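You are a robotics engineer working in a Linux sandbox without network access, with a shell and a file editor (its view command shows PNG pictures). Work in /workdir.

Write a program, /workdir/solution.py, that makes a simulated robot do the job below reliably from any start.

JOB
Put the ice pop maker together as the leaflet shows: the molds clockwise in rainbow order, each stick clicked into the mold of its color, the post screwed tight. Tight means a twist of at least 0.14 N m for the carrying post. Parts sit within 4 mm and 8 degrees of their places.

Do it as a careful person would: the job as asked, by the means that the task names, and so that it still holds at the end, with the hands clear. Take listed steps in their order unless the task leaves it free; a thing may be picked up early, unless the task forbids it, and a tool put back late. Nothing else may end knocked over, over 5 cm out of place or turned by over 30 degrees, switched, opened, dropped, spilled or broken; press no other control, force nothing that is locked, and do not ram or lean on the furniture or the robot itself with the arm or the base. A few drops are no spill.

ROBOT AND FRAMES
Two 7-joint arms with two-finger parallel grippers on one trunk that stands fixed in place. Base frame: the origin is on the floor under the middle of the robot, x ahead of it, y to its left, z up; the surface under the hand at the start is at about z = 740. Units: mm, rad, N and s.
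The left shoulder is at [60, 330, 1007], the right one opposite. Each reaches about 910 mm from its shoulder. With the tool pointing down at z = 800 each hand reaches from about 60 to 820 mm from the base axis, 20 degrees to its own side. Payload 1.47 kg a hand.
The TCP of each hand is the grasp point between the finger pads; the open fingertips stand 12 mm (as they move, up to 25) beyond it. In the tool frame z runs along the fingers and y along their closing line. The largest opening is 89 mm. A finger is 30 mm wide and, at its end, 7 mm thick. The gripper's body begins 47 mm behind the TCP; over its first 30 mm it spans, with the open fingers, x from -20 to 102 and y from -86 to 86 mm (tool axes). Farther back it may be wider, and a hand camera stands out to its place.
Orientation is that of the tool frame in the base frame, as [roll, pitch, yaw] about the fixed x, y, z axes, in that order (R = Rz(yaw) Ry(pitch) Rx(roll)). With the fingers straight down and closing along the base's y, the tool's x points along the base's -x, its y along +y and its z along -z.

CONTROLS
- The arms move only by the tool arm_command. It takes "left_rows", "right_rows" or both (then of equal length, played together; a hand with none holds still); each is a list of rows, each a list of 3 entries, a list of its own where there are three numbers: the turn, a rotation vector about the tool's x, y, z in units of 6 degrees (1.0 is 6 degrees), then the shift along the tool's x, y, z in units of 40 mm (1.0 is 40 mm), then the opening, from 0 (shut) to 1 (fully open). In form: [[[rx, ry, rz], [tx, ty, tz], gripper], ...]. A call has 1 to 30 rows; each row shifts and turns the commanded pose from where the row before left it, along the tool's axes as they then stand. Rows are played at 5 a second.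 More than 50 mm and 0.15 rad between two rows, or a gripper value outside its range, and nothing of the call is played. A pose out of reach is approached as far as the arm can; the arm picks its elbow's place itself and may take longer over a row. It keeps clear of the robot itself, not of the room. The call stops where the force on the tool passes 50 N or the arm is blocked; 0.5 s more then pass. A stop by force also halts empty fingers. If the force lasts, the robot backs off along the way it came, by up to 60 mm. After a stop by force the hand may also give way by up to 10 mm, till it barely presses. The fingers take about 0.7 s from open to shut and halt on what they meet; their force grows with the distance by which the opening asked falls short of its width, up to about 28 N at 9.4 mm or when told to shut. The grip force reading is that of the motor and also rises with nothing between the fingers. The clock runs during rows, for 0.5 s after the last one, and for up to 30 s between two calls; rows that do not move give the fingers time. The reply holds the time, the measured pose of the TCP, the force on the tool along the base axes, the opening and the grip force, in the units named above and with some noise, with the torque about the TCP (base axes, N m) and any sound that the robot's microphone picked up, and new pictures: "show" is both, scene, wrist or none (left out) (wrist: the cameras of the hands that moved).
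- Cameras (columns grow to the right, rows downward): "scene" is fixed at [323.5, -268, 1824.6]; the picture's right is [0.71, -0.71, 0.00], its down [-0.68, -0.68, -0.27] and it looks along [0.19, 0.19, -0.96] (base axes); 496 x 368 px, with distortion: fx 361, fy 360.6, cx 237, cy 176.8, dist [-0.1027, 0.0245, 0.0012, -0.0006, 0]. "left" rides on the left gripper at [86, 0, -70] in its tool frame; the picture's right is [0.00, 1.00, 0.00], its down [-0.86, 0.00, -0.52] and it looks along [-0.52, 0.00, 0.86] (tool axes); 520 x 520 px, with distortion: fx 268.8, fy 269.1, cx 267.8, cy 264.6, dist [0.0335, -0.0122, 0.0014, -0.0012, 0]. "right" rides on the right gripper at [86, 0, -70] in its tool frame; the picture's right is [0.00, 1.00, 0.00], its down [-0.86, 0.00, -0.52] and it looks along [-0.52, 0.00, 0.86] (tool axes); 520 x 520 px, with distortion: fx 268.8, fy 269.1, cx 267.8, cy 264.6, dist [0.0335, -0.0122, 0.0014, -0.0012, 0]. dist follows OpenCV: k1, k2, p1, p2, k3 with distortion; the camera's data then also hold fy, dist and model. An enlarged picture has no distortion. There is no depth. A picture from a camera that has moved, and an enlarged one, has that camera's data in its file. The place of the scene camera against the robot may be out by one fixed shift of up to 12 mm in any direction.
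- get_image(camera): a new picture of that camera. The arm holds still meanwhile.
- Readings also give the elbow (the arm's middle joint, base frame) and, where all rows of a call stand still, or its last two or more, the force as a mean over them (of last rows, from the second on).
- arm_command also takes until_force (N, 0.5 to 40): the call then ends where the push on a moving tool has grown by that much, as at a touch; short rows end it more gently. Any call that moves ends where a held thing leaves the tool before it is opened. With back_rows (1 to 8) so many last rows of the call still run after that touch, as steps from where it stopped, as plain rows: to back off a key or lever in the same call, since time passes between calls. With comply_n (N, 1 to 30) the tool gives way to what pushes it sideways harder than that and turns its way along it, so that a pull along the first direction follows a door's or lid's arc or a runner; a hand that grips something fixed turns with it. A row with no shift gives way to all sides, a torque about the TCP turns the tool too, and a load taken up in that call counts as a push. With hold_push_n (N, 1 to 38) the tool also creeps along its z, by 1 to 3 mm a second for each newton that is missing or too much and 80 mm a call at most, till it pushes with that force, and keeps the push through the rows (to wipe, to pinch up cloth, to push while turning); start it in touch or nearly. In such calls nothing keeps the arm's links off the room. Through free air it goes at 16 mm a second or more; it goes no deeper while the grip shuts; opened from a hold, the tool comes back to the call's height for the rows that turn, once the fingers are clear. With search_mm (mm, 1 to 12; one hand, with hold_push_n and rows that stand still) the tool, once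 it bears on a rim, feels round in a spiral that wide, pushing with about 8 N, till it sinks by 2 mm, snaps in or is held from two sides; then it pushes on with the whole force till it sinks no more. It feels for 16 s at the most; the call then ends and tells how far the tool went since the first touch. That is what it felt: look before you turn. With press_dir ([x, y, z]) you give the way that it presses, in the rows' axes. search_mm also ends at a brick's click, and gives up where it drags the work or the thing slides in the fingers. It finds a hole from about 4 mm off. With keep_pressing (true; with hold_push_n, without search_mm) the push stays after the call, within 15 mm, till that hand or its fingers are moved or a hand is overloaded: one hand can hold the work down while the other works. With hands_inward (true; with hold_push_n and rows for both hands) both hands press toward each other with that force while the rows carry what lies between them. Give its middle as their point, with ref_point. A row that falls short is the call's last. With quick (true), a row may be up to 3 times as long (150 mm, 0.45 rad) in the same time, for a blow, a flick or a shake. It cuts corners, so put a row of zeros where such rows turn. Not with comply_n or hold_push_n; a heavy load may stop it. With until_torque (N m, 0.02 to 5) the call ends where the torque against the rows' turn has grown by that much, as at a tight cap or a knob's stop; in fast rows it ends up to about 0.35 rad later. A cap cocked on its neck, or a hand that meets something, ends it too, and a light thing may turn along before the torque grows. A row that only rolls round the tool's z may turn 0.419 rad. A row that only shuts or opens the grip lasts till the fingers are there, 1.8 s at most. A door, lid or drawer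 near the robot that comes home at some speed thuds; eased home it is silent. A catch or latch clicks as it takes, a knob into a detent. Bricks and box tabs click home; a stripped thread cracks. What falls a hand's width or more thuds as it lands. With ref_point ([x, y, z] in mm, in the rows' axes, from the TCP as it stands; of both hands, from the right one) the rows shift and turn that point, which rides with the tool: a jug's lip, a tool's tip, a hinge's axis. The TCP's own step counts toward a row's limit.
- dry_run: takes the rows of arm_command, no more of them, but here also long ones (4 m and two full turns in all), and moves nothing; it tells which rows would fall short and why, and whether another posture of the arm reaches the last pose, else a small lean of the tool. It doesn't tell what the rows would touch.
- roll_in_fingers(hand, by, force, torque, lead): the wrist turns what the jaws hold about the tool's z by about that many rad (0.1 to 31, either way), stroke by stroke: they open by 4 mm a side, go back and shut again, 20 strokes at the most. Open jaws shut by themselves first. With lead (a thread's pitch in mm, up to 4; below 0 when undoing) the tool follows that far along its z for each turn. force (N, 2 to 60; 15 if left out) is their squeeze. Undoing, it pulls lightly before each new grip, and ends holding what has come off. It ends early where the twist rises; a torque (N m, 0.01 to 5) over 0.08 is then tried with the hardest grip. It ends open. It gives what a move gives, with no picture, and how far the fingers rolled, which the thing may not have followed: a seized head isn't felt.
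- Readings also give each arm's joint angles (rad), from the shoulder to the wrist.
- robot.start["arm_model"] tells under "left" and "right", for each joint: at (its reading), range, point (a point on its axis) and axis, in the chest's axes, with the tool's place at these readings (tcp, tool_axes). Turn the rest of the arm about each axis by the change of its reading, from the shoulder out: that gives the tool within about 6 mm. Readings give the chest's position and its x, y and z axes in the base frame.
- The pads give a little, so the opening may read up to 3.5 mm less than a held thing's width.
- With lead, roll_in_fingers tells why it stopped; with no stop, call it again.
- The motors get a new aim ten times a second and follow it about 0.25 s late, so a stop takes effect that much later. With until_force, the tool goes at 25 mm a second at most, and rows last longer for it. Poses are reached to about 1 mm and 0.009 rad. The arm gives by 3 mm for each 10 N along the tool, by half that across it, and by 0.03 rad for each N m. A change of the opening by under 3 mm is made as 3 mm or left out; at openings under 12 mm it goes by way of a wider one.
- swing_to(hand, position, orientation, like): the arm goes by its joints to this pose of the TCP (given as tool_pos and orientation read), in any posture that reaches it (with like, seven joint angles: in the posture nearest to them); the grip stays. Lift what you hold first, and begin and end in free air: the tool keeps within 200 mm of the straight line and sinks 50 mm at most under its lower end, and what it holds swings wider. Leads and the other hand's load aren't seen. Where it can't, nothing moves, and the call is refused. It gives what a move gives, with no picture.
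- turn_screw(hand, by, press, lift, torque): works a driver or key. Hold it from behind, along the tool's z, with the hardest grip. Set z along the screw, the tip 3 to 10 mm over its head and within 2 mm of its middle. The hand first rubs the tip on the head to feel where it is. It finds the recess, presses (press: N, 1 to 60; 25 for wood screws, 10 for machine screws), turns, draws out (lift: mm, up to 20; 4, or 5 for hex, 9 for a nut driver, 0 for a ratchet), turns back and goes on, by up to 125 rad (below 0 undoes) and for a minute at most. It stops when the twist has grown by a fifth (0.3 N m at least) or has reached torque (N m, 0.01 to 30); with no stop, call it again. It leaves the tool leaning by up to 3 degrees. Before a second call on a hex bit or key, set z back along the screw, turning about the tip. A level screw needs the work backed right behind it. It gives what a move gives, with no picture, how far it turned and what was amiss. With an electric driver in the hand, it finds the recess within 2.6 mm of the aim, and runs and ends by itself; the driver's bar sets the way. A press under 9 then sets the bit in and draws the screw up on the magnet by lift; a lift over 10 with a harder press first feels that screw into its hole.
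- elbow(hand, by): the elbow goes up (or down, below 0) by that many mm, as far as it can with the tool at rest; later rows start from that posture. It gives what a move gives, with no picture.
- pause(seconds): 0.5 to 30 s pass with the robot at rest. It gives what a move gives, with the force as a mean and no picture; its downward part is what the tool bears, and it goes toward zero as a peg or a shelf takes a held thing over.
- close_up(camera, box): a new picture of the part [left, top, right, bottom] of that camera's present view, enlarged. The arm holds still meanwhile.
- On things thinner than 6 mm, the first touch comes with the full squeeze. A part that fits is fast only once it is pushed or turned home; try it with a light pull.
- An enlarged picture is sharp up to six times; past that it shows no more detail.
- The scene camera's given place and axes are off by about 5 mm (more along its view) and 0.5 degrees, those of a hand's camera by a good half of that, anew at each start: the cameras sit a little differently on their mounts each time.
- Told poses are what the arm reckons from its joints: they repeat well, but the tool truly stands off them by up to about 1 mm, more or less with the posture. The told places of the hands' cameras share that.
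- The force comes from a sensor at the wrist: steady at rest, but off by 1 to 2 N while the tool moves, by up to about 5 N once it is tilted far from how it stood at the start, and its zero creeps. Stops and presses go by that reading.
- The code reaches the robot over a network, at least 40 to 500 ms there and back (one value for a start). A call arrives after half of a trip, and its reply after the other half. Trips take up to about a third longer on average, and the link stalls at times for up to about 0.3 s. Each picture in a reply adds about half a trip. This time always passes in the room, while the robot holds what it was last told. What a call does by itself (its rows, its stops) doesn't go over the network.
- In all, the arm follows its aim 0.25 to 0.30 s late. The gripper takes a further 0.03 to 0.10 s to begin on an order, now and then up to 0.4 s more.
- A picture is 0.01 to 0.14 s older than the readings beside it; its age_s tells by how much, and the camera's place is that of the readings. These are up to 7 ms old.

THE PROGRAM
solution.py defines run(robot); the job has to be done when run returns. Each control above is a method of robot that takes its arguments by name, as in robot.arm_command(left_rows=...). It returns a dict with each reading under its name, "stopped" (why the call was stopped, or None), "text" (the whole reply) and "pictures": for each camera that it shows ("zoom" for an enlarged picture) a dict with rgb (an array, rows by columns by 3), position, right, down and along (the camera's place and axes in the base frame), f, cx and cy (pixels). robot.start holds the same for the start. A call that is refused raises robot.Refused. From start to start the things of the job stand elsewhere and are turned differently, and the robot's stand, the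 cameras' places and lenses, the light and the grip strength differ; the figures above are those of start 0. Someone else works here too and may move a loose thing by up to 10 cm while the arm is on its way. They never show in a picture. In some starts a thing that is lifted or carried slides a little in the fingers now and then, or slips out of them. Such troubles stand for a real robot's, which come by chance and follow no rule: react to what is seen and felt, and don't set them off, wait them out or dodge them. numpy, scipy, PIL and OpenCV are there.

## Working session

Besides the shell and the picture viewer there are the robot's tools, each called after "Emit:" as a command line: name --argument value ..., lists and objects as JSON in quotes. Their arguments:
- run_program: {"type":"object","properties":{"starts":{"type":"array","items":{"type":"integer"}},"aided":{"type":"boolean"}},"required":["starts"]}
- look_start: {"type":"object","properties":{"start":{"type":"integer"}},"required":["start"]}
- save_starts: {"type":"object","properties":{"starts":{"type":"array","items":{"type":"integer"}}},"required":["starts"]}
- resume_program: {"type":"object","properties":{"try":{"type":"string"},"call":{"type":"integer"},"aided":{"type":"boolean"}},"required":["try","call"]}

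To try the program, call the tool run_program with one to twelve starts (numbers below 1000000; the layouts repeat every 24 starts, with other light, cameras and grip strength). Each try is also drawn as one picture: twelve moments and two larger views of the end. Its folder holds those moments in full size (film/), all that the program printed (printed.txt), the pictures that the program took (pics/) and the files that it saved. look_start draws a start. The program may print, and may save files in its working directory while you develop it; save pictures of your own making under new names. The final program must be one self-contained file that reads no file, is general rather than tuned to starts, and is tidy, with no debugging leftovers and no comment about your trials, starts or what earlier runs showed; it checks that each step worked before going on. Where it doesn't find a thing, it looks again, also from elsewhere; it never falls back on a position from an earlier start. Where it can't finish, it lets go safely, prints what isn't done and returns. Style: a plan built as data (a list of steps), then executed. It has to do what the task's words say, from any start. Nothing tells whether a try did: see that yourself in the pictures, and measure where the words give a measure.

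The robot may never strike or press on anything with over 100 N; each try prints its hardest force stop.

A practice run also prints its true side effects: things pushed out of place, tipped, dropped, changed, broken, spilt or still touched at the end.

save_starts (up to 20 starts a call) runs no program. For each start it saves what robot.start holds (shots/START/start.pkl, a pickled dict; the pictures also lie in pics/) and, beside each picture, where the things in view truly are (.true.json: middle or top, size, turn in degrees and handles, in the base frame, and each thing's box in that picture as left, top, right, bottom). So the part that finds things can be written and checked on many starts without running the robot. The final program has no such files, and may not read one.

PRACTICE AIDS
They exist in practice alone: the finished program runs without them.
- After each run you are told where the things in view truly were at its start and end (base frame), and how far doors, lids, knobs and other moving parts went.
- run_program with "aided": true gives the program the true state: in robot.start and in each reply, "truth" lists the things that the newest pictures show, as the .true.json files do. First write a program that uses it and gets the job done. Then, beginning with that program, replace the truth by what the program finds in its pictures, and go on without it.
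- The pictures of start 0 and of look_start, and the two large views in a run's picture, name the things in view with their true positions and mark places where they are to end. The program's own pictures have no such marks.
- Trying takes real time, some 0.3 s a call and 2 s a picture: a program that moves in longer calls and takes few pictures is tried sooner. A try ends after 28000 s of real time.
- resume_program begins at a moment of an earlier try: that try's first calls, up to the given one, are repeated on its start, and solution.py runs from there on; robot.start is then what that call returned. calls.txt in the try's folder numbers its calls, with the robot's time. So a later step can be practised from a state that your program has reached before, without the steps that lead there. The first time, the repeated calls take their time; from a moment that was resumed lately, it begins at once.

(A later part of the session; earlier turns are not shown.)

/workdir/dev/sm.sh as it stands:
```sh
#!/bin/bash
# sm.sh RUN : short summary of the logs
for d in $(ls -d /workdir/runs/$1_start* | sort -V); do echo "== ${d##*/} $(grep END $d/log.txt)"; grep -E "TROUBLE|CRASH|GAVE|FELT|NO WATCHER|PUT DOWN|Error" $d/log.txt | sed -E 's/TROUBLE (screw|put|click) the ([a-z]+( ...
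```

Emit:
run_program --starts '[5,6,7,8,9,10,11,12]' --aided true

```text
start 5: the program ran to its end; ended at 1270 s after 665 calls; force stops 0; side effects: none; picture: runs/016_start5/film.png
truly, at the start (base frame, mm): ice pop stand middle [652.0, 63.0, 757.0], turned -95.0 degrees; red mold middle [638.0, 307.0, 789.0], turned 119.0 degrees; orange mold middle [686.0, 202.0, 789.0], turned 109.0 degrees; yellow mold middle [716.0, 388.0, 789.0], turned -169.0 degrees; green mold middle [640.0, 496.0, 752.0], turned 3.0 degrees; blue mold middle [818.0, 153.0, 752.0], turned -136.0 degrees; red stick middle [565.0, -208.0, 758.0], turned 57.0 degrees; orange stick middle [689.0, -102.0, 765.0], turned -31.0 degrees; yellow stick middle [638.0, -203.0, 803.0], turned -90.0 degrees; green stick middle [659.0, -345.0, 762.0], turned -73.0 degrees; blue stick middle [779.0, -228.0, 765.0], turned 0.0 degrees; carrying post middle [839.0, 399.0, 754.0], turned 4.0 degrees; stick board middle [688.0, -203.0, 774.0], turned -90.0 degrees; mold board middle [693.0, 307.0, 750.0], turned -89.0 degrees
truly, at the end (base frame, mm): ice pop stand middle [532.0, 46.0, 757.0], turned -95.0 degrees; red mold middle [590.0, 40.0, 788.0], turned -95.0 degrees; orange mold middle [546.0, -12.0, 788.0], turned 13.0 degrees; yellow mold middle [481.0, 17.0, 788.0], turned -59.0 degrees; green mold middle [489.0, 85.0, 788.0], turned 49.0 degrees; blue mold middle [555.0, 100.0, 788.0], turned 157.0 degrees; red stick middle [590.0, 40.0, 823.0], turned 84.0 degrees; orange stick middle [546.0, -12.0, 823.0], turned 12.0 degrees; yellow stick middle [481.0, 17.0, 823.0], turned 121.0 degrees; green stick middle [489.0, 85.0, 823.0], turned -132.0 degrees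; blue stick middle [555.0, 100.0, 823.0], turned -22.0 degrees; carrying post middle [532.0, 46.0, 834.0], turned 99.0 degrees; mold board middle [693.0, 307.0, 750.0], turned -89.0 degrees

start 6: the program ran to its end; ended at 1205 s after 603 calls; force stops 0; side effects: none; picture: runs/016_start6/film.png
truly, at the start (base frame, mm): ice pop stand middle [528.0, -35.0, 757.0], turned -84.0 degrees; red mold middle [638.0, 260.0, 789.0], turned -104.0 degrees; orange mold middle [590.0, 203.0, 789.0], turned 88.0 degrees; yellow mold middle [573.0, 313.0, 789.0], turned 131.0 degrees; green mold middle [727.0, 134.0, 764.0], turned -96.0 degrees; blue mold middle [538.0, 207.0, 789.0], turned -2.0 degrees; red stick middle [461.0, -337.0, 757.0], turned 63.0 degrees; orange stick middle [588.0, -389.0, 765.0], turned 145.0 degrees; yellow stick middle [538.0, -303.0, 803.0], turned -90.0 degrees; green stick middle [593.0, -198.0, 765.0], turned 147.0 degrees; blue stick middle [461.0, -238.0, 761.0], turned 168.0 degrees; carrying post middle [693.0, 300.0, 758.0], turned 140.0 degrees; mold board middle [588.0, 207.0, 750.0], turned -90.0 degrees; stick board middle [588.0, -303.0, 774.0], turned -90.0 degrees
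truly, at the end (base frame, mm): ice pop stand middle [531.0, -17.0, 757.0], turned -64.0 degrees; red mold middle [585.0, 9.0, 788.0], turned 116.0 degrees; orange mold middle [573.0, -59.0, 788.0], turned 45.0 degrees; yellow mold middle [504.0, -69.0, 788.0], turned 152.0 degrees; green mold middle [473.0, -6.0, 788.0], turned 80.0 degrees; blue mold middle [524.0, 42.0, 788.0], turned -173.0 degrees; red stick middle [585.0, 9.0, 823.0], turned 117.0 degrees; orange stick middle [573.0, -59.0, 823.0], turned 45.0 degrees; yellow stick middle [504.0, -69.0, 823.0], turned 153.0 degrees; green stick middle [473.0, -6.0, 823.0], turned -99.0 degrees; blue stick middle [524.0, 42.0, 823.0], turned -173.0 degrees; carrying post middle [531.0, -17.0, 834.0], turned -70.0 degrees; stick board middle [588.0, -303.0, 774.0], turned -90.0 degrees; mold board middle [588.0, 207.0, 750.0], turned -90.0 degrees

start 7: the program ran to its end; ended at 1174 s after 609 calls; force stops 0; side effects: none; picture: runs/016_start7/film.png
truly, at the start (base frame, mm): ice pop stand middle [509.0, 2.0, 757.0], turned 117.0 degrees; red mold middle [745.0, 320.0, 759.0], turned -99.0 degrees; orange mold middle [433.0, 190.0, 752.0], turned 127.0 degrees; yellow mold middle [421.0, 406.0, 752.0], turned 76.0 degrees; green mold middle [573.0, 451.0, 761.0], turned 92.0 degrees; blue mold middle [677.0, 197.0, 789.0], turned -142.0 degrees; red stick middle [464.0, -214.0, 760.0], turned -127.0 degrees; orange stick middle [586.0, -306.0, 785.0], turned -89.0 degrees; yellow stick middle [451.0, -285.0, 760.0], turned -156.0 degrees; green stick middle [597.0, -170.0, 765.0], turned -176.0 degrees; blue stick middle [715.0, -242.0, 760.0], turned 151.0 degrees;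 carrying post middle [627.0, 361.0, 759.0], turned -21.0 degrees; mold board middle [588.0, 257.0, 750.0], turned -90.0 degrees; stick board middle [588.0, -253.0, 774.0], turned -90.0 degrees
truly, at the end (base frame, mm): ice pop stand middle [508.0, -1.0, 757.0], turned 134.0 degrees; red mold middle [566.0, 6.0, 788.0], turned -82.0 degrees; orange mold middle [534.0, -53.0, 788.0], turned -154.0 degrees; yellow mold middle [466.0, -42.0, 788.0], turned 134.0 degrees; green mold middle [456.0, 28.0, 788.0], turned 61.0 degrees; blue mold middle [518.0, 57.0, 788.0], turned -10.0 degrees; red stick middle [566.0, 6.0, 823.0], turned 98.0 degrees; orange stick middle [534.0, -53.0, 823.0], turned 25.0 degrees; yellow stick middle [466.0, -42.0, 823.0], turned -46.0 degrees; green stick middle [456.0, 28.0, 823.0], turned -118.0 degrees; blue stick middle [518.0, 57.0, 823.0], turned 170.0 degrees; carrying post middle [508.0, -1.0, 834.0], turned -89.0 degrees; stick board middle [588.0, -253.0, 774.0], turned -90.0 degrees; mold board middle [588.0, 257.0, 751.0], turned -90.0 degrees

start 8: the program ran to its end; ended at 895 s after 452 calls; force stops 0; side effects: none; picture: runs/016_start8/film.png
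truly, at the start (base frame, mm): ice pop stand middle [635.0, -8.0, 757.0], turned -92.0 degrees; red mold middle [668.0, 154.0, 789.0], turned -154.0 degrees; orange mold middle [530.0, 135.0, 752.0], turned -90.0 degrees; yellow mold middle [740.0, 169.0, 789.0], turned -25.0 degrees; green mold middle [540.0, 246.0, 752.0], turned -104.0 degrees; blue mold middle [824.0, 407.0, 761.0], turned -57.0 degrees; red stick middle [596.0, -389.0, 764.0], turned 17.0 degrees; orange stick middle [804.0, -224.0, 761.0], turned -25.0 degrees; yellow stick middle [599.0, -269.0, 765.0], turned -19.0 degrees; green stick middle [689.0, -194.0, 765.0], turned -7.0 degrees; blue stick middle [782.0, -333.0, 765.0], turned 157.0 degrees; carrying post middle [774.0, 264.0, 759.0], turned 34.0 degrees; stick board middle [690.0, -257.0, 774.0], turned -85.0 degrees; mold board middle [688.0, 257.0, 750.0], turned -90.0 degrees
truly, at the end (base frame, mm): ice pop stand middle [469.0, -117.0, 757.0], turned -94.0 degrees; red mold middle [528.0, -121.0, 788.0], turned -94.0 degrees; orange mold middle [483.0, -173.0, 788.0], turned 14.0 degrees; yellow mold middle [419.0, -149.0, 788.0], turned -58.0 degrees; green mold middle [423.0, -78.0, 788.0], turned -130.0 degrees; blue mold middle [533.0, -30.0, 772.0], turned 147.0 degrees; red stick middle [596.0, -389.0, 764.0], turned 17.0 degrees; orange stick middle [804.0, -224.0, 761.0], turned -25.0 degrees; yellow stick middle [599.0, -269.0, 765.0], turned -19.0 degrees; green stick middle [689.0, -194.0, 765.0], turned -7.0 degrees; blue stick middle [782.0, -333.0, 765.0], turned 157.0 degrees; carrying post middle [514.0, -420.0, 754.0], turned 31.0 degrees; stick board middle [690.0, -257.0, 774.0], turned -85.0 degrees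; mold board middle [688.0, 257.0, 750.0], turned -90.0 degrees

start 9: the program ran to its end; ended at 1300 s after 666 calls; force stops 0; side effects: none; picture: runs/016_start9/film.png
truly, at the start (base frame, mm): ice pop stand middle [636.0, -101.0, 757.0], turned 160.0 degrees; red mold middle [485.0, 153.0, 761.0], turned -178.0 degrees; orange mold middle [599.0, 114.0, 789.0], turned -133.0 degrees; yellow mold middle [488.0, 280.0, 752.0], turned -100.0 degrees; green mold middle [544.0, 55.0, 789.0], turned 166.0 degrees; blue mold middle [783.0, 120.0, 752.0], turned 89.0 degrees; red stick middle [536.0, -437.0, 765.0], turned 31.0 degrees; orange stick middle [645.0, -468.0, 765.0], turned -139.0 degrees; yellow stick middle [516.0, -339.0, 757.0], turned -104.0 degrees; green stick middle [732.0, -293.0, 765.0], turned 173.0 degrees; blue stick middle [646.0, -311.0, 765.0], turned -5.0 degrees; carrying post middle [727.0, 46.0, 759.0], turned 17.0 degrees; mold board middle [638.0, 157.0, 750.0], turned -90.0 degrees; stick board middle [638.0, -353.0, 774.0], turned -90.0 degrees
truly, at the end (base frame, mm): ice pop stand middle [471.0, -100.0, 757.0], turned 160.0 degrees; red mold middle [521.0, -68.0, 788.0], turned -56.0 degrees; orange mold middle [517.0, -137.0, 788.0], turned -128.0 degrees; yellow mold middle [451.0, -155.0, 788.0], turned 160.0 degrees; green mold middle [412.0, -97.0, 788.0], turned 88.0 degrees; blue mold middle [455.0, -44.0, 788.0], turned -164.0 degrees; red stick middle [521.0, -68.0, 823.0], turned 125.0 degrees; orange stick middle [517.0, -137.0, 823.0], turned 51.0 degrees; yellow stick middle [451.0, -155.0, 823.0], turned -21.0 degrees; green stick middle [412.0, -97.0, 823.0], turned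 -93.0 degrees; blue stick middle [455.0, -44.0, 824.0], turned -165.0 degrees; carrying post middle [471.0, -100.0, 834.0], turned -162.0 degrees; stick board middle [638.0, -353.0, 774.0], turned -90.0 degrees; mold board middle [638.0, 157.0, 750.0], turned -90.0 degrees

start 10: the program ran to its end; ended at 1125 s after 556 calls; force stops 0; side effects: none; picture: runs/016_start10/film.png
truly, at the start (base frame, mm): ice pop stand middle [645.0, 10.0, 757.0], turned -5.0 degrees; red mold middle [658.0, 186.0, 789.0], turned 85.0 degrees; orange mold middle [478.0, 171.0, 752.0], turned 102.0 degrees; yellow mold middle [564.0, 306.0, 789.0], turned -124.0 degrees; green mold middle [714.0, 187.0, 789.0], turned 66.0 degrees; blue mold middle [714.0, 265.0, 789.0], turned 53.0 degrees; red stick middle [539.0, -353.0, 765.0], turned 163.0 degrees; orange stick middle [529.0, -142.0, 757.0], turned -123.0 degrees; yellow stick middle [505.0, -246.0, 757.0], turned 125.0 degrees; green stick middle [765.0, -322.0, 765.0], turned -6.0 degrees; blue stick middle [628.0, -365.0, 765.0], turned 168.0 degrees; carrying post middle [582.0, 241.0, 758.0], turned 167.0 degrees; stick board middle [638.0, -253.0, 774.0], turned -90.0 degrees
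truly, at the end (base frame, mm): ice pop stand middle [531.0, 25.0, 757.0], turned -5.0 degrees; red mold middle [588.0, 38.0, 788.0], turned 104.0 degrees; orange mold middle [562.0, -25.0, 788.0], turned -149.0 degrees; yellow mold middle [493.0, -19.0, 788.0], turned 139.0 degrees; green mold middle [476.0, 48.0, 788.0], turned 67.0 degrees; blue mold middle [536.0, 84.0, 788.0], turned 176.0 degrees; red stick middle [588.0, 38.0, 823.0], turned 105.0 degrees; orange stick middle [562.0, -25.0, 823.0], turned 32.0 degrees; yellow stick middle [493.0, -19.0, 823.0], turned -41.0 degrees; green stick middle [476.0, 48.0, 823.0], turned -114.0 degrees; blue stick middle [536.0, 84.0, 823.0], turned 175.0 degrees; carrying post middle [531.0, 25.0, 834.0], turned 27.0 degrees; stick board middle [638.0, -253.0, 774.0], turned -90.0 degrees; mold board middle [639.0, 266.0, 750.0], turned -91.0 degrees

start 11: the program ran to its end; ended at 1035 s after 580 calls; force stops 0; side effects: none; picture: runs/016_start11/film.png
truly, at the start (base frame, mm): ice pop stand middle [538.0, 52.0, 757.0], turned -168.0 degrees; red mold middle [749.0, 105.0, 761.0], turned -74.0 degrees; orange mold middle [488.0, 196.0, 761.0], turned -162.0 degrees; yellow mold middle [571.0, 487.0, 752.0], turned 9.0 degrees; green mold middle [713.0, 322.0, 789.0], turned 137.0 degrees; blue mold middle [602.0, 325.0, 789.0], turned -106.0 degrees; red stick middle [516.0, -223.0, 765.0], turned -156.0 degrees; orange stick middle [757.0, -322.0, 760.0], turned 18.0 degrees; yellow stick middle [500.0, -310.0, 760.0], turned -10.0 degrees; green stick middle [520.0, -114.0, 763.0], turned -157.0 degrees; blue stick middle [638.0, -194.0, 765.0], turned -155.0 degrees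; carrying post middle [536.0, 331.0, 759.0], turned 158.0 degrees; stick board middle [638.0, -203.0, 774.0], turned -90.0 degrees; mold board middle [638.0, 307.0, 750.0], turned -90.0 degrees
truly, at the end (base frame, mm): ice pop stand middle [511.0, 53.0, 757.0], turned -168.0 degrees; red mold middle [570.0, 47.0, 788.0], turned -96.0 degrees; orange mold middle [523.0, -4.0, 788.0], turned -168.0 degrees; yellow mold middle [460.0, 24.0, 788.0], turned -60.0 degrees; green mold middle [467.0, 92.0, 788.0], turned -132.0 degrees; blue mold middle [535.0, 107.0, 788.0], turned 156.0 degrees; red stick middle [570.0, 47.0, 823.0], turned 84.0 degrees; orange stick middle [523.0, -4.0, 823.0], turned 11.0 degrees; yellow stick middle [460.0, 24.0, 823.0], turned -59.0 degrees; green stick middle [467.0, 92.0, 823.0], turned -132.0 degrees; blue stick middle [535.0, 107.0, 823.0], turned 155.0 degrees; carrying post middle [511.0, 53.0, 834.0], turned 31.0 degrees; mold board middle [638.0, 307.0, 751.0], turned -90.0 degrees; stick board middle [638.0, -203.0, 774.0], turned -90.0 degrees

start 12: the program ran to its end; ended at 1069 s after 597 calls; force stops 0; side effects: none; picture: runs/016_start12/film.png
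truly, at the start (base frame, mm): ice pop stand middle [584.0, 44.0, 757.0], turned 92.0 degrees; red mold middle [806.0, 346.0, 752.0], turned -100.0 degrees; orange mold middle [558.0, 236.0, 789.0], turned -146.0 degrees; yellow mold middle [649.0, 202.0, 789.0], turned -162.0 degrees; green mold middle [735.0, 196.0, 789.0], turned 14.0 degrees; blue mold middle [664.0, 292.0, 789.0], turned 150.0 degrees; red stick middle [502.0, -306.0, 757.0], turned 48.0 degrees; orange stick middle [749.0, -224.0, 764.0], turned 117.0 degrees; yellow stick middle [544.0, -177.0, 765.0], turned -180.0 degrees; green stick middle [642.0, -171.0, 765.0], turned -8.0 degrees; blue stick middle [636.0, -296.0, 785.0], turned -93.0 degrees; carrying post middle [679.0, 361.0, 763.0], turned 127.0 degrees; stick board middle [638.0, -203.0, 774.0], turned -90.0 degrees
truly, at the end (base frame, mm): ice pop stand middle [510.0, 44.0, 757.0], turned 92.0 degrees; red mold middle [559.0, 11.0, 788.0], turned -125.0 degrees; orange mold middle [493.0, -12.0, 788.0], turned -16.0 degrees; yellow mold middle [451.0, 41.0, 788.0], turned -88.0 degrees; green mold middle [490.0, 98.0, 788.0], turned -160.0 degrees; blue mold middle [557.0, 81.0, 788.0], turned 128.0 degrees; red stick middle [559.0, 11.0, 823.0], turned 55.0 degrees; orange stick middle [493.0, -12.0, 823.0], turned -16.0 degrees; yellow stick middle [451.0, 41.0, 823.0], turned -89.0 degrees; green stick middle [490.0, 98.0, 823.0], turned -160.0 degrees; blue stick middle [557.0, 81.0, 823.0], turned 128.0 degrees; carrying post middle [510.0, 44.0, 834.0], turned 149.0 degrees; mold board middle [638.0, 307.0, 750.0], turned -90.0 degrees; stick board middle [639.0, -203.0, 774.0], turned -90.0 degrees
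```

```bash
cd /workdir && dev/sm.sh 016
```

```text
== 016_start5 [1270 #665] END 11 cpu 152 MB 307
[ 550 #247] FELT 1.2 [ 0.6 -0.4  0. ] [-0.8 -0.6 23.7] [ 0.8 -0.4  0.2] time: 549.6
[ 572 #275] blue mold: the blue mold is not seen clearly
[ 596 #296] blue mold: there is no way to take the blue mold
[1087 #574] FELT 5.6 [-0.1  0.6  7.3] [1.  0.7 0.5] [ 0.2 -0.1  1.2] time: 1087.0
[1087 #574] blue stick: the blue stick caught on a rim
[1135 #591] FELT 5.5 [-0.1 -0.1  7.5] [ 0.2 -0.4  0.4] [0.2 0.3 1. ] time: 1134.8
[1135 #591] blue stick: the blue stick caught on a rim
[1143 #595] PUT DOWN blue stick
== 016_start6 [1205 #603] END 11 cpu 130 MB 299
[ 206 #92] post: the stand is not where it was
[ 225 #104] post: the stand is not where it was
[ 228 #105] PUT DOWN post
== 016_start7 [1174 #609] END 11 cpu 137 MB 294
[ 150 #65] post: the left hand touched something on its way
[1150 #593] FELT 3.2 [1.8 0.8 6.7] [-1.7 -0.7  1.8] [-0.1  0.3 -0.2] time: 1150.4
== 016_start8 [ 895 #452] END 4 cpu 168 MB 294
[ 200 #90] post: the stand is not where it was
[ 238 #112] post: there is no clear way for the left hand
[ 244 #113] PUT DOWN post
[ 324 #159] post: the stand is not where it was
[ 341 #171] post: the stand is not where it was
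[ 343 #172] PUT DOWN post
[ 444 #226] post: the stand is not where it was
[ 493 #235] post: there is no clear way for the left hand
[ 498 #236] PUT DOWN post
[ 807 #399] blue mold: the left hand missed the blue mold
[ 866 #434] blue mold: SLIP
[ 895 #452] blue mold: the stand is not where it was
[ 895 #452] GAVE UP
== 016_start9 [1300 #666] END 11 cpu 125 MB 304
[1110 #606] post: the post is not where it was
== 016_start10 [1125 #556] END 11 cpu 123 MB 295
[ 488 #205] yellow mold: the yellow mold has slid in the fingers
== 016_start11 [1035 #580] END 11 cpu 119 MB 306
== 016_start12 [1069 #597] END 11 cpu 130 MB 268
[ 162 #74] post: the post is not to be seen
```

```bash
cd /workdir && wc -l dev/src/* && cat dev/src/00_head* dev/src/10_robot*
```

```text
  143 dev/src/00_head.py
  117 dev/src/10_robot.py
   71 dev/src/20_shapes.py
  396 dev/src/30_vision.py
  252 dev/src/40_motion.py
  200 dev/src/50_finding.py
  245 dev/src/60_grips.py
  341 dev/src/70_job.py
   47 dev/src/80_plan.py
 1812 total
"""Puts the ice pop maker together in the leaflet's order: post, molds, sticks.

Known shapes are fitted to the hand cameras' pictures to find every part. A part that lies is
picked from above and passed to the other hand, which takes it by its top and sets it in.
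Lengths are in mm, angles in rad and forces in N; poses are 4 x 4 matrices.
"""
import itertools

import cv2
import numpy as np
from scipy.spatial.transform import Rotation as Rot

HANDS = ('left', 'right')
RAINBOW = ('red', 'orange', 'yellow', 'green', 'blue')
TABLE_Z = 740.0
UP = np.array([0.0, 0.0, 1.0])


class Trouble(Exception):
    """A step did not go as it should."""


# ---------------------------------------------------------------- poses and boxes

def pose(R=None, t=(0, 0, 0)):
    T = np.eye(4)
    T[:3, 3] = t
    if R is not None:
        T[:3, :3] = R
    return T


def shift(x=0.0, y=0.0, z=0.0):
    return pose(t=(x, y, z))


def turn(axis, angle):
    """A pure rotation about 'x', 'y' or 'z'."""
    T, (i, j) = np.eye(4), {'x': (1, 2), 'y': (2, 0), 'z': (0, 1)}[axis]
    T[i, i] = T[j, j] = np.cos(angle)
    T[j, i] = np.sin(angle)
    T[i, j] = -T[j, i]
    return T


def placed(T, points):
    return np.asarray(points) @ T[:3, :3].T + T[:3, 3]


def unit(v):
    return np.asarray(v, float) / np.linalg.norm(v, axis=-1, keepdims=True)


def frame(z, x, t=(0, 0, 0)):
    """The pose with this z axis and an x axis as near to the given one as can be."""
    z = unit(z)
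    y = unit(np.cross(z, x))
    return pose(np.column_stack([np.cross(y, z), y, z]), t)


def yaw_of(T):
    return np.arctan2(T[1, 0], T[0, 0])


def apart(A, B):
    """Distance and angle between two poses."""
    cos = (np.trace(A[:3, :3].T @ B[:3, :3]) - 1) / 2
    return np.linalg.norm(A[:3, 3] - B[:3, 3]), np.arccos(np.clip(cos, -1, 1))


def between(A, B, share):
    """The pose that lies this share of the straight way from A to B."""
    spin = Rot.from_matrix(A[:3, :3].T @ B[:3, :3]).as_rotvec()
    return pose(A[:3, :3] @ Rot.from_rotvec(share * spin).as_matrix(), A[:3, 3] + share * (B - A)[:3, 3])


def joined(lists):
    return list(itertools.chain.from_iterable(lists))


inv = np.linalg.inv
DOWN = turn('y', np.pi)


class Boxes:
    """Oriented boxes: poses (..., n, 4, 4) and half sizes (n, 3)."""

    def __init__(self, poses=(), halves=()):
        self.halves = np.reshape(halves, (-1, 3)).astype(float)
        self.poses = np.asarray(poses, float) if len(self.halves) else np.zeros((0, 4, 4))

    @staticmethod
    def spanning(*spans):
        """Boxes along the axes, each given as (x0, x1, y0, y1, z0, z1)."""
        ends = np.reshape(spans, (-1, 3, 2))
        return Boxes([pose(t=e.mean(1)) for e in ends], np.abs(ends[..., 1] - ends[..., 0]) / 2)

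    def __add__(self, other):
        return Boxes(np.concatenate([self.poses, other.poses], -3), np.vstack([self.halves, other.halves]))

    def at(self, T):
        """The boxes carried by one pose, or by each of many."""
        return Boxes(np.asarray(T)[..., None, :, :] @ self.poses, self.halves)

    def grown(self, margin):
        return Boxes(self.poses, np.maximum(self.halves + margin, 0.1))

    def gap(self, other, enough=30.0):
        """For each placing of these boxes the gap to the other ones, at most `enough`."""
        A = self.poses.reshape(-1, len(self.halves), 4, 4)
        gaps = np.full(len(A), float(enough))
        for B, b in zip(other.poses, other.halves):
            centres = (A[..., :3, 3] - B[:3, 3]) @ B[:3, :3]
            rough = np.linalg.norm(np.maximum(np.abs(centres) - b, 0), axis=-1)
            i, j = np.nonzero(rough - np.linalg.norm(self.halves, axis=1) < enough)
            if not len(i):
                continue
            t, a, edges = centres[i, j], self.halves[j], A[i, j, :3, :3].transpose(0, 2, 1) @ B[:3, :3]
            mixed = np.cross(edges[:, :, None], np.eye(3)).reshape(-1, 9, 3)
            axes = np.concatenate([edges, np.broadcast_to(np.eye(3), edges.shape), mixed], 1)
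            size = np.linalg.norm(axes, axis=2)
            room = (np.abs(axes @ t[..., None]) - np.abs(axes @ edges.transpose(0, 2, 1)) @ a[..., None])[..., 0]
            room = np.where(size > 1e-3, (room - np.abs(axes) @ b) / np.maximum(size, 1e-3), -1e3)
            np.minimum.at(gaps, i, room.max(1))
        return gaps

    def hide(self, eye, points):
        """Which points are behind a box, seen from the eye."""
        if len(points) > 4000:
            return np.concatenate([self.hide(eye, some) for some in np.array_split(points, len(points) // 2000)])
        R, t = self.poses[:, :3, :3], self.poses[:, :3, 3]
        origin = (eye - t)[:, None] @ R
        rays = (points - eye) @ R + 1e-9
        a, b = (-self.halves[:, None] - origin) / rays, (self.halves[:, None] - origin) / rays
        enter, leave = np.minimum(a, b).max(2), np.maximum(a, b).min(2)
        return ((enter < leave) & (enter < 1) & (leave > 0)).any(0)


def disc(radius, z0, z1, count=4):
    """Crossed boxes that together cover a disc."""
    half = np.pi / 2 / count
    slab = Boxes.spanning((-radius, radius, -radius * np.tan(half), radius * np.tan(half), z0, z1))
    return sum((slab.at(turn('z', 2 * half * k)) for k in range(count)), Boxes())


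# ---------------------------------------------------------------- the robot's shape and reach

FULL_GAP = 89.0
CAMERA = frame((-0.517, 0, 0.856), (0, 1, 0), (86, 0, -70))


def tip_reach(gap):
    """How far the fingertips stand beyond the TCP at this opening."""
    return np.sqrt(55 ** 2 - (gap / 2 - 9) ** 2) - 30


def finger_boxes(gap):
    y, tip = gap / 2, tip_reach(gap)
    finger = Boxes.spanning((-16, 16, y, y + 7, tip - 41, tip), (-8, 8, y, y + 13, tip - 41, tip - 10),
                            (-15, 15, y + 1, y + 15.5, -47, tip - 40))
    finger += Boxes([shift(0, y + 20, tip - 54) @ turn('x', -0.8)], [(10, 15, 7)])
    knuckle = np.interp(gap, (0, 18, 44, 89), (51, 60, 70, 86)), np.interp(gap, (0, 18, 44, 89), (-35, -36, -43, -50))
    finger += Boxes.spanning((-7, 7, y + 20, knuckle[0], -85, knuckle[1]))
    return finger + finger.at(turn('z', np.pi))


BODY = (Boxes.spanning((-21, 27, -56, 56, -82, -44), (-34, 36, -52, 52, -150, -82), (-40, 40, -46, 46, -190, -150),
                       (-58, -30, -24, 24, -120, -81))
        + Boxes([CAMERA @ shift(z=-13), shift(60, 0, -108) @ turn('y', -0.58)], [(15, 15, 14), (30, 5, 5)]))


def gripper_boxes(gap):
    return finger_boxes(gap) + BODY


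def own_screens(gap):
    """The parts of a gripper that are in its own camera's way."""
    return (finger_boxes(gap) + Boxes(BODY.poses[:2], BODY.halves[:2])).grown(1.5)


def axis_turns(axis, angles):
    """Rotation matrices about one axis for an array of angles."""
    k = np.array([[0, -axis[2], axis[1]], [axis[2], 0, -axis[0]], [-axis[1], axis[0], 0]])
    a = angles[:, None, None]
    return np.eye(3) + np.sin(a) * k + (1 - np.cos(a)) * (k @ k)


class Chain:
    """Kinematics of one arm, from the model that the robot tells."""

    def __init__(self, start, hand):
        model = start['arm_model'][hand]
        chest = pose(np.array(start['chest axes'], float).T, start['chest position'])
        self.zero = np.array(model['at'], float)
        self.low, self.high = np.array(model['range'], float).T
        self.points = placed(chest, model['point'])
        self.axes = np.array([unit(chest[:3, :3] @ a) for a in model['axis']])
        self.tool = chest @ frame(model['tool_axes'][2], model['tool_axes'][0], model['tcp'])
        self.shoulder = self.points[1]

    def forward(self, q):
        """For postures (n, 7): the tool's poses, a point on each joint's axis, and these axes."""
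        q = np.atleast_2d(q)
        T = np.tile(np.eye(4), (len(q), 1, 1))
        points, axes = [], []
        for i, (point, axis) in enumerate(zip(self.points, self.axes)):
            points.append(T[:, :3, :3] @ point + T[:, :3, 3])
            axes.append(T[:, :3, :3] @ axis)
            T[:, :3, :3] = T[:, :3, :3] @ axis_turns(axis, q[:, i] - self.zero[i])
            T[:, :3, 3] = points[-1] - T[:, :3, :3] @ point
        return T @ self.tool, np.stack(points, 1), np.stack(axes, 1)

    def solve(self, T, swivel):
        """Postures with the given third joint angle, and whether they reach the poses with room to spare."""
        p, z = T[:, :3, 3], T[:, :3, 2]
        wrist = p - 240 * z - self.shoulder
        q = np.tile([0, 0.2, swivel, 1.5, 0, 1.2, 0], (len(T), 1))
        q[:, 0] = np.arctan2(wrist[:, 1], wrist[:, 0]) * np.sign(self.axes[0, 2]) - 0.7 * swivel
        free = [0, 1, 3, 4, 5]
        for _ in range(16):
            tool, points, axes = self.forward(q)
            miss = np.hstack([p - tool[:, :3, 3], 250 * (z - tool[:, :3, 2])])
            J = np.concatenate([np.cross(axes, tool[:, None, :3, 3] - points),
                                250 * np.cross(axes, tool[:, None, :3, 2])], 2)[:, free]
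            step = np.linalg.solve(J @ J.transpose(0, 2, 1) + 200 * np.eye(5), J @ miss[..., None])[..., 0]
            q[:, free] += step / np.maximum(1, np.abs(step).max(1, keepdims=True) / 0.4)
            q[:, 3] = np.clip(q[:, 3], 0.4, 2.9)
        tool, _, axes = self.forward(q)
        x, wanted = tool[:, :3, 0], T[:, :3, 0]
        q[:, 6] = np.arctan2((np.cross(x, wanted) * axes[:, 6]).sum(1), (x * wanted).sum(1))
        ok = (np.linalg.norm(p - tool[:, :3, 3], axis=1) < 1.5) & (np.linalg.norm(z - tool[:, :3, 2], axis=1) < 0.01)
        ok &= ((q > self.low + 0.12) & (q < self.high - 0.12)).all(1) & (q[:, 3] > 0.62) & (q[:, 3] < 2.7)
        return q, ok & (np.abs(q[:, 4]) < 1.7) & (q[:, 5] > 0.3)

    def inverse(self, T):
        """Elbow-up postures for poses; the elbow swings aside only where the wrist's roll needs it."""
        T = np.reshape(T, (-1, 4, 4))
        q, ok = self.solve(T, 0.0)
        for swivel in (0.4, -0.4, 0.8, -0.8):
            again = np.nonzero(~ok & (np.abs(q[:, 6]) > 2.8))[0]
            if len(again):
                other, good = self.solve(T[again], swivel)
                q[again[good]], ok[again[good]] = other[good], True
        return q, ok

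    def links(self, q):
        """Boxes round the upper arm, the forearm and the wrist, for postures (n, 7)."""
        _, points, axes = self.forward(q)
        wrist = points[:, 6] + axes[:, 6] * ((points[:, 5] - points[:, 6]) * axes[:, 6]).sum(1)[:, None]
        parts = ((points[:, 1], points[:, 3], axes[:, 1], (75, 60, 195)),
                 (points[:, 3], points[:, 5], axes[:, 3], (75, 55, 215)),
                 (points[:, 5], wrist, axes[:, 5], (65, 50, 82)),
                 (wrist, points[:, 6], axes[:, 5], (42, 42, 75)))
        poses = np.tile(np.eye(4), (len(points), len(parts), 1, 1))
        for k, (a, b, side, _) in enumerate(parts):
            z = (b - a) / np.linalg.norm(b - a, axis=1, keepdims=True)
            y = np.cross(z, side)
            y /= np.linalg.norm(y, axis=1, keepdims=True)
            poses[:, k, :3] = np.stack([np.cross(y, z), y, z, (a + b) / 2], 2)
        return Boxes(poses, [part[3] for part in parts])
```

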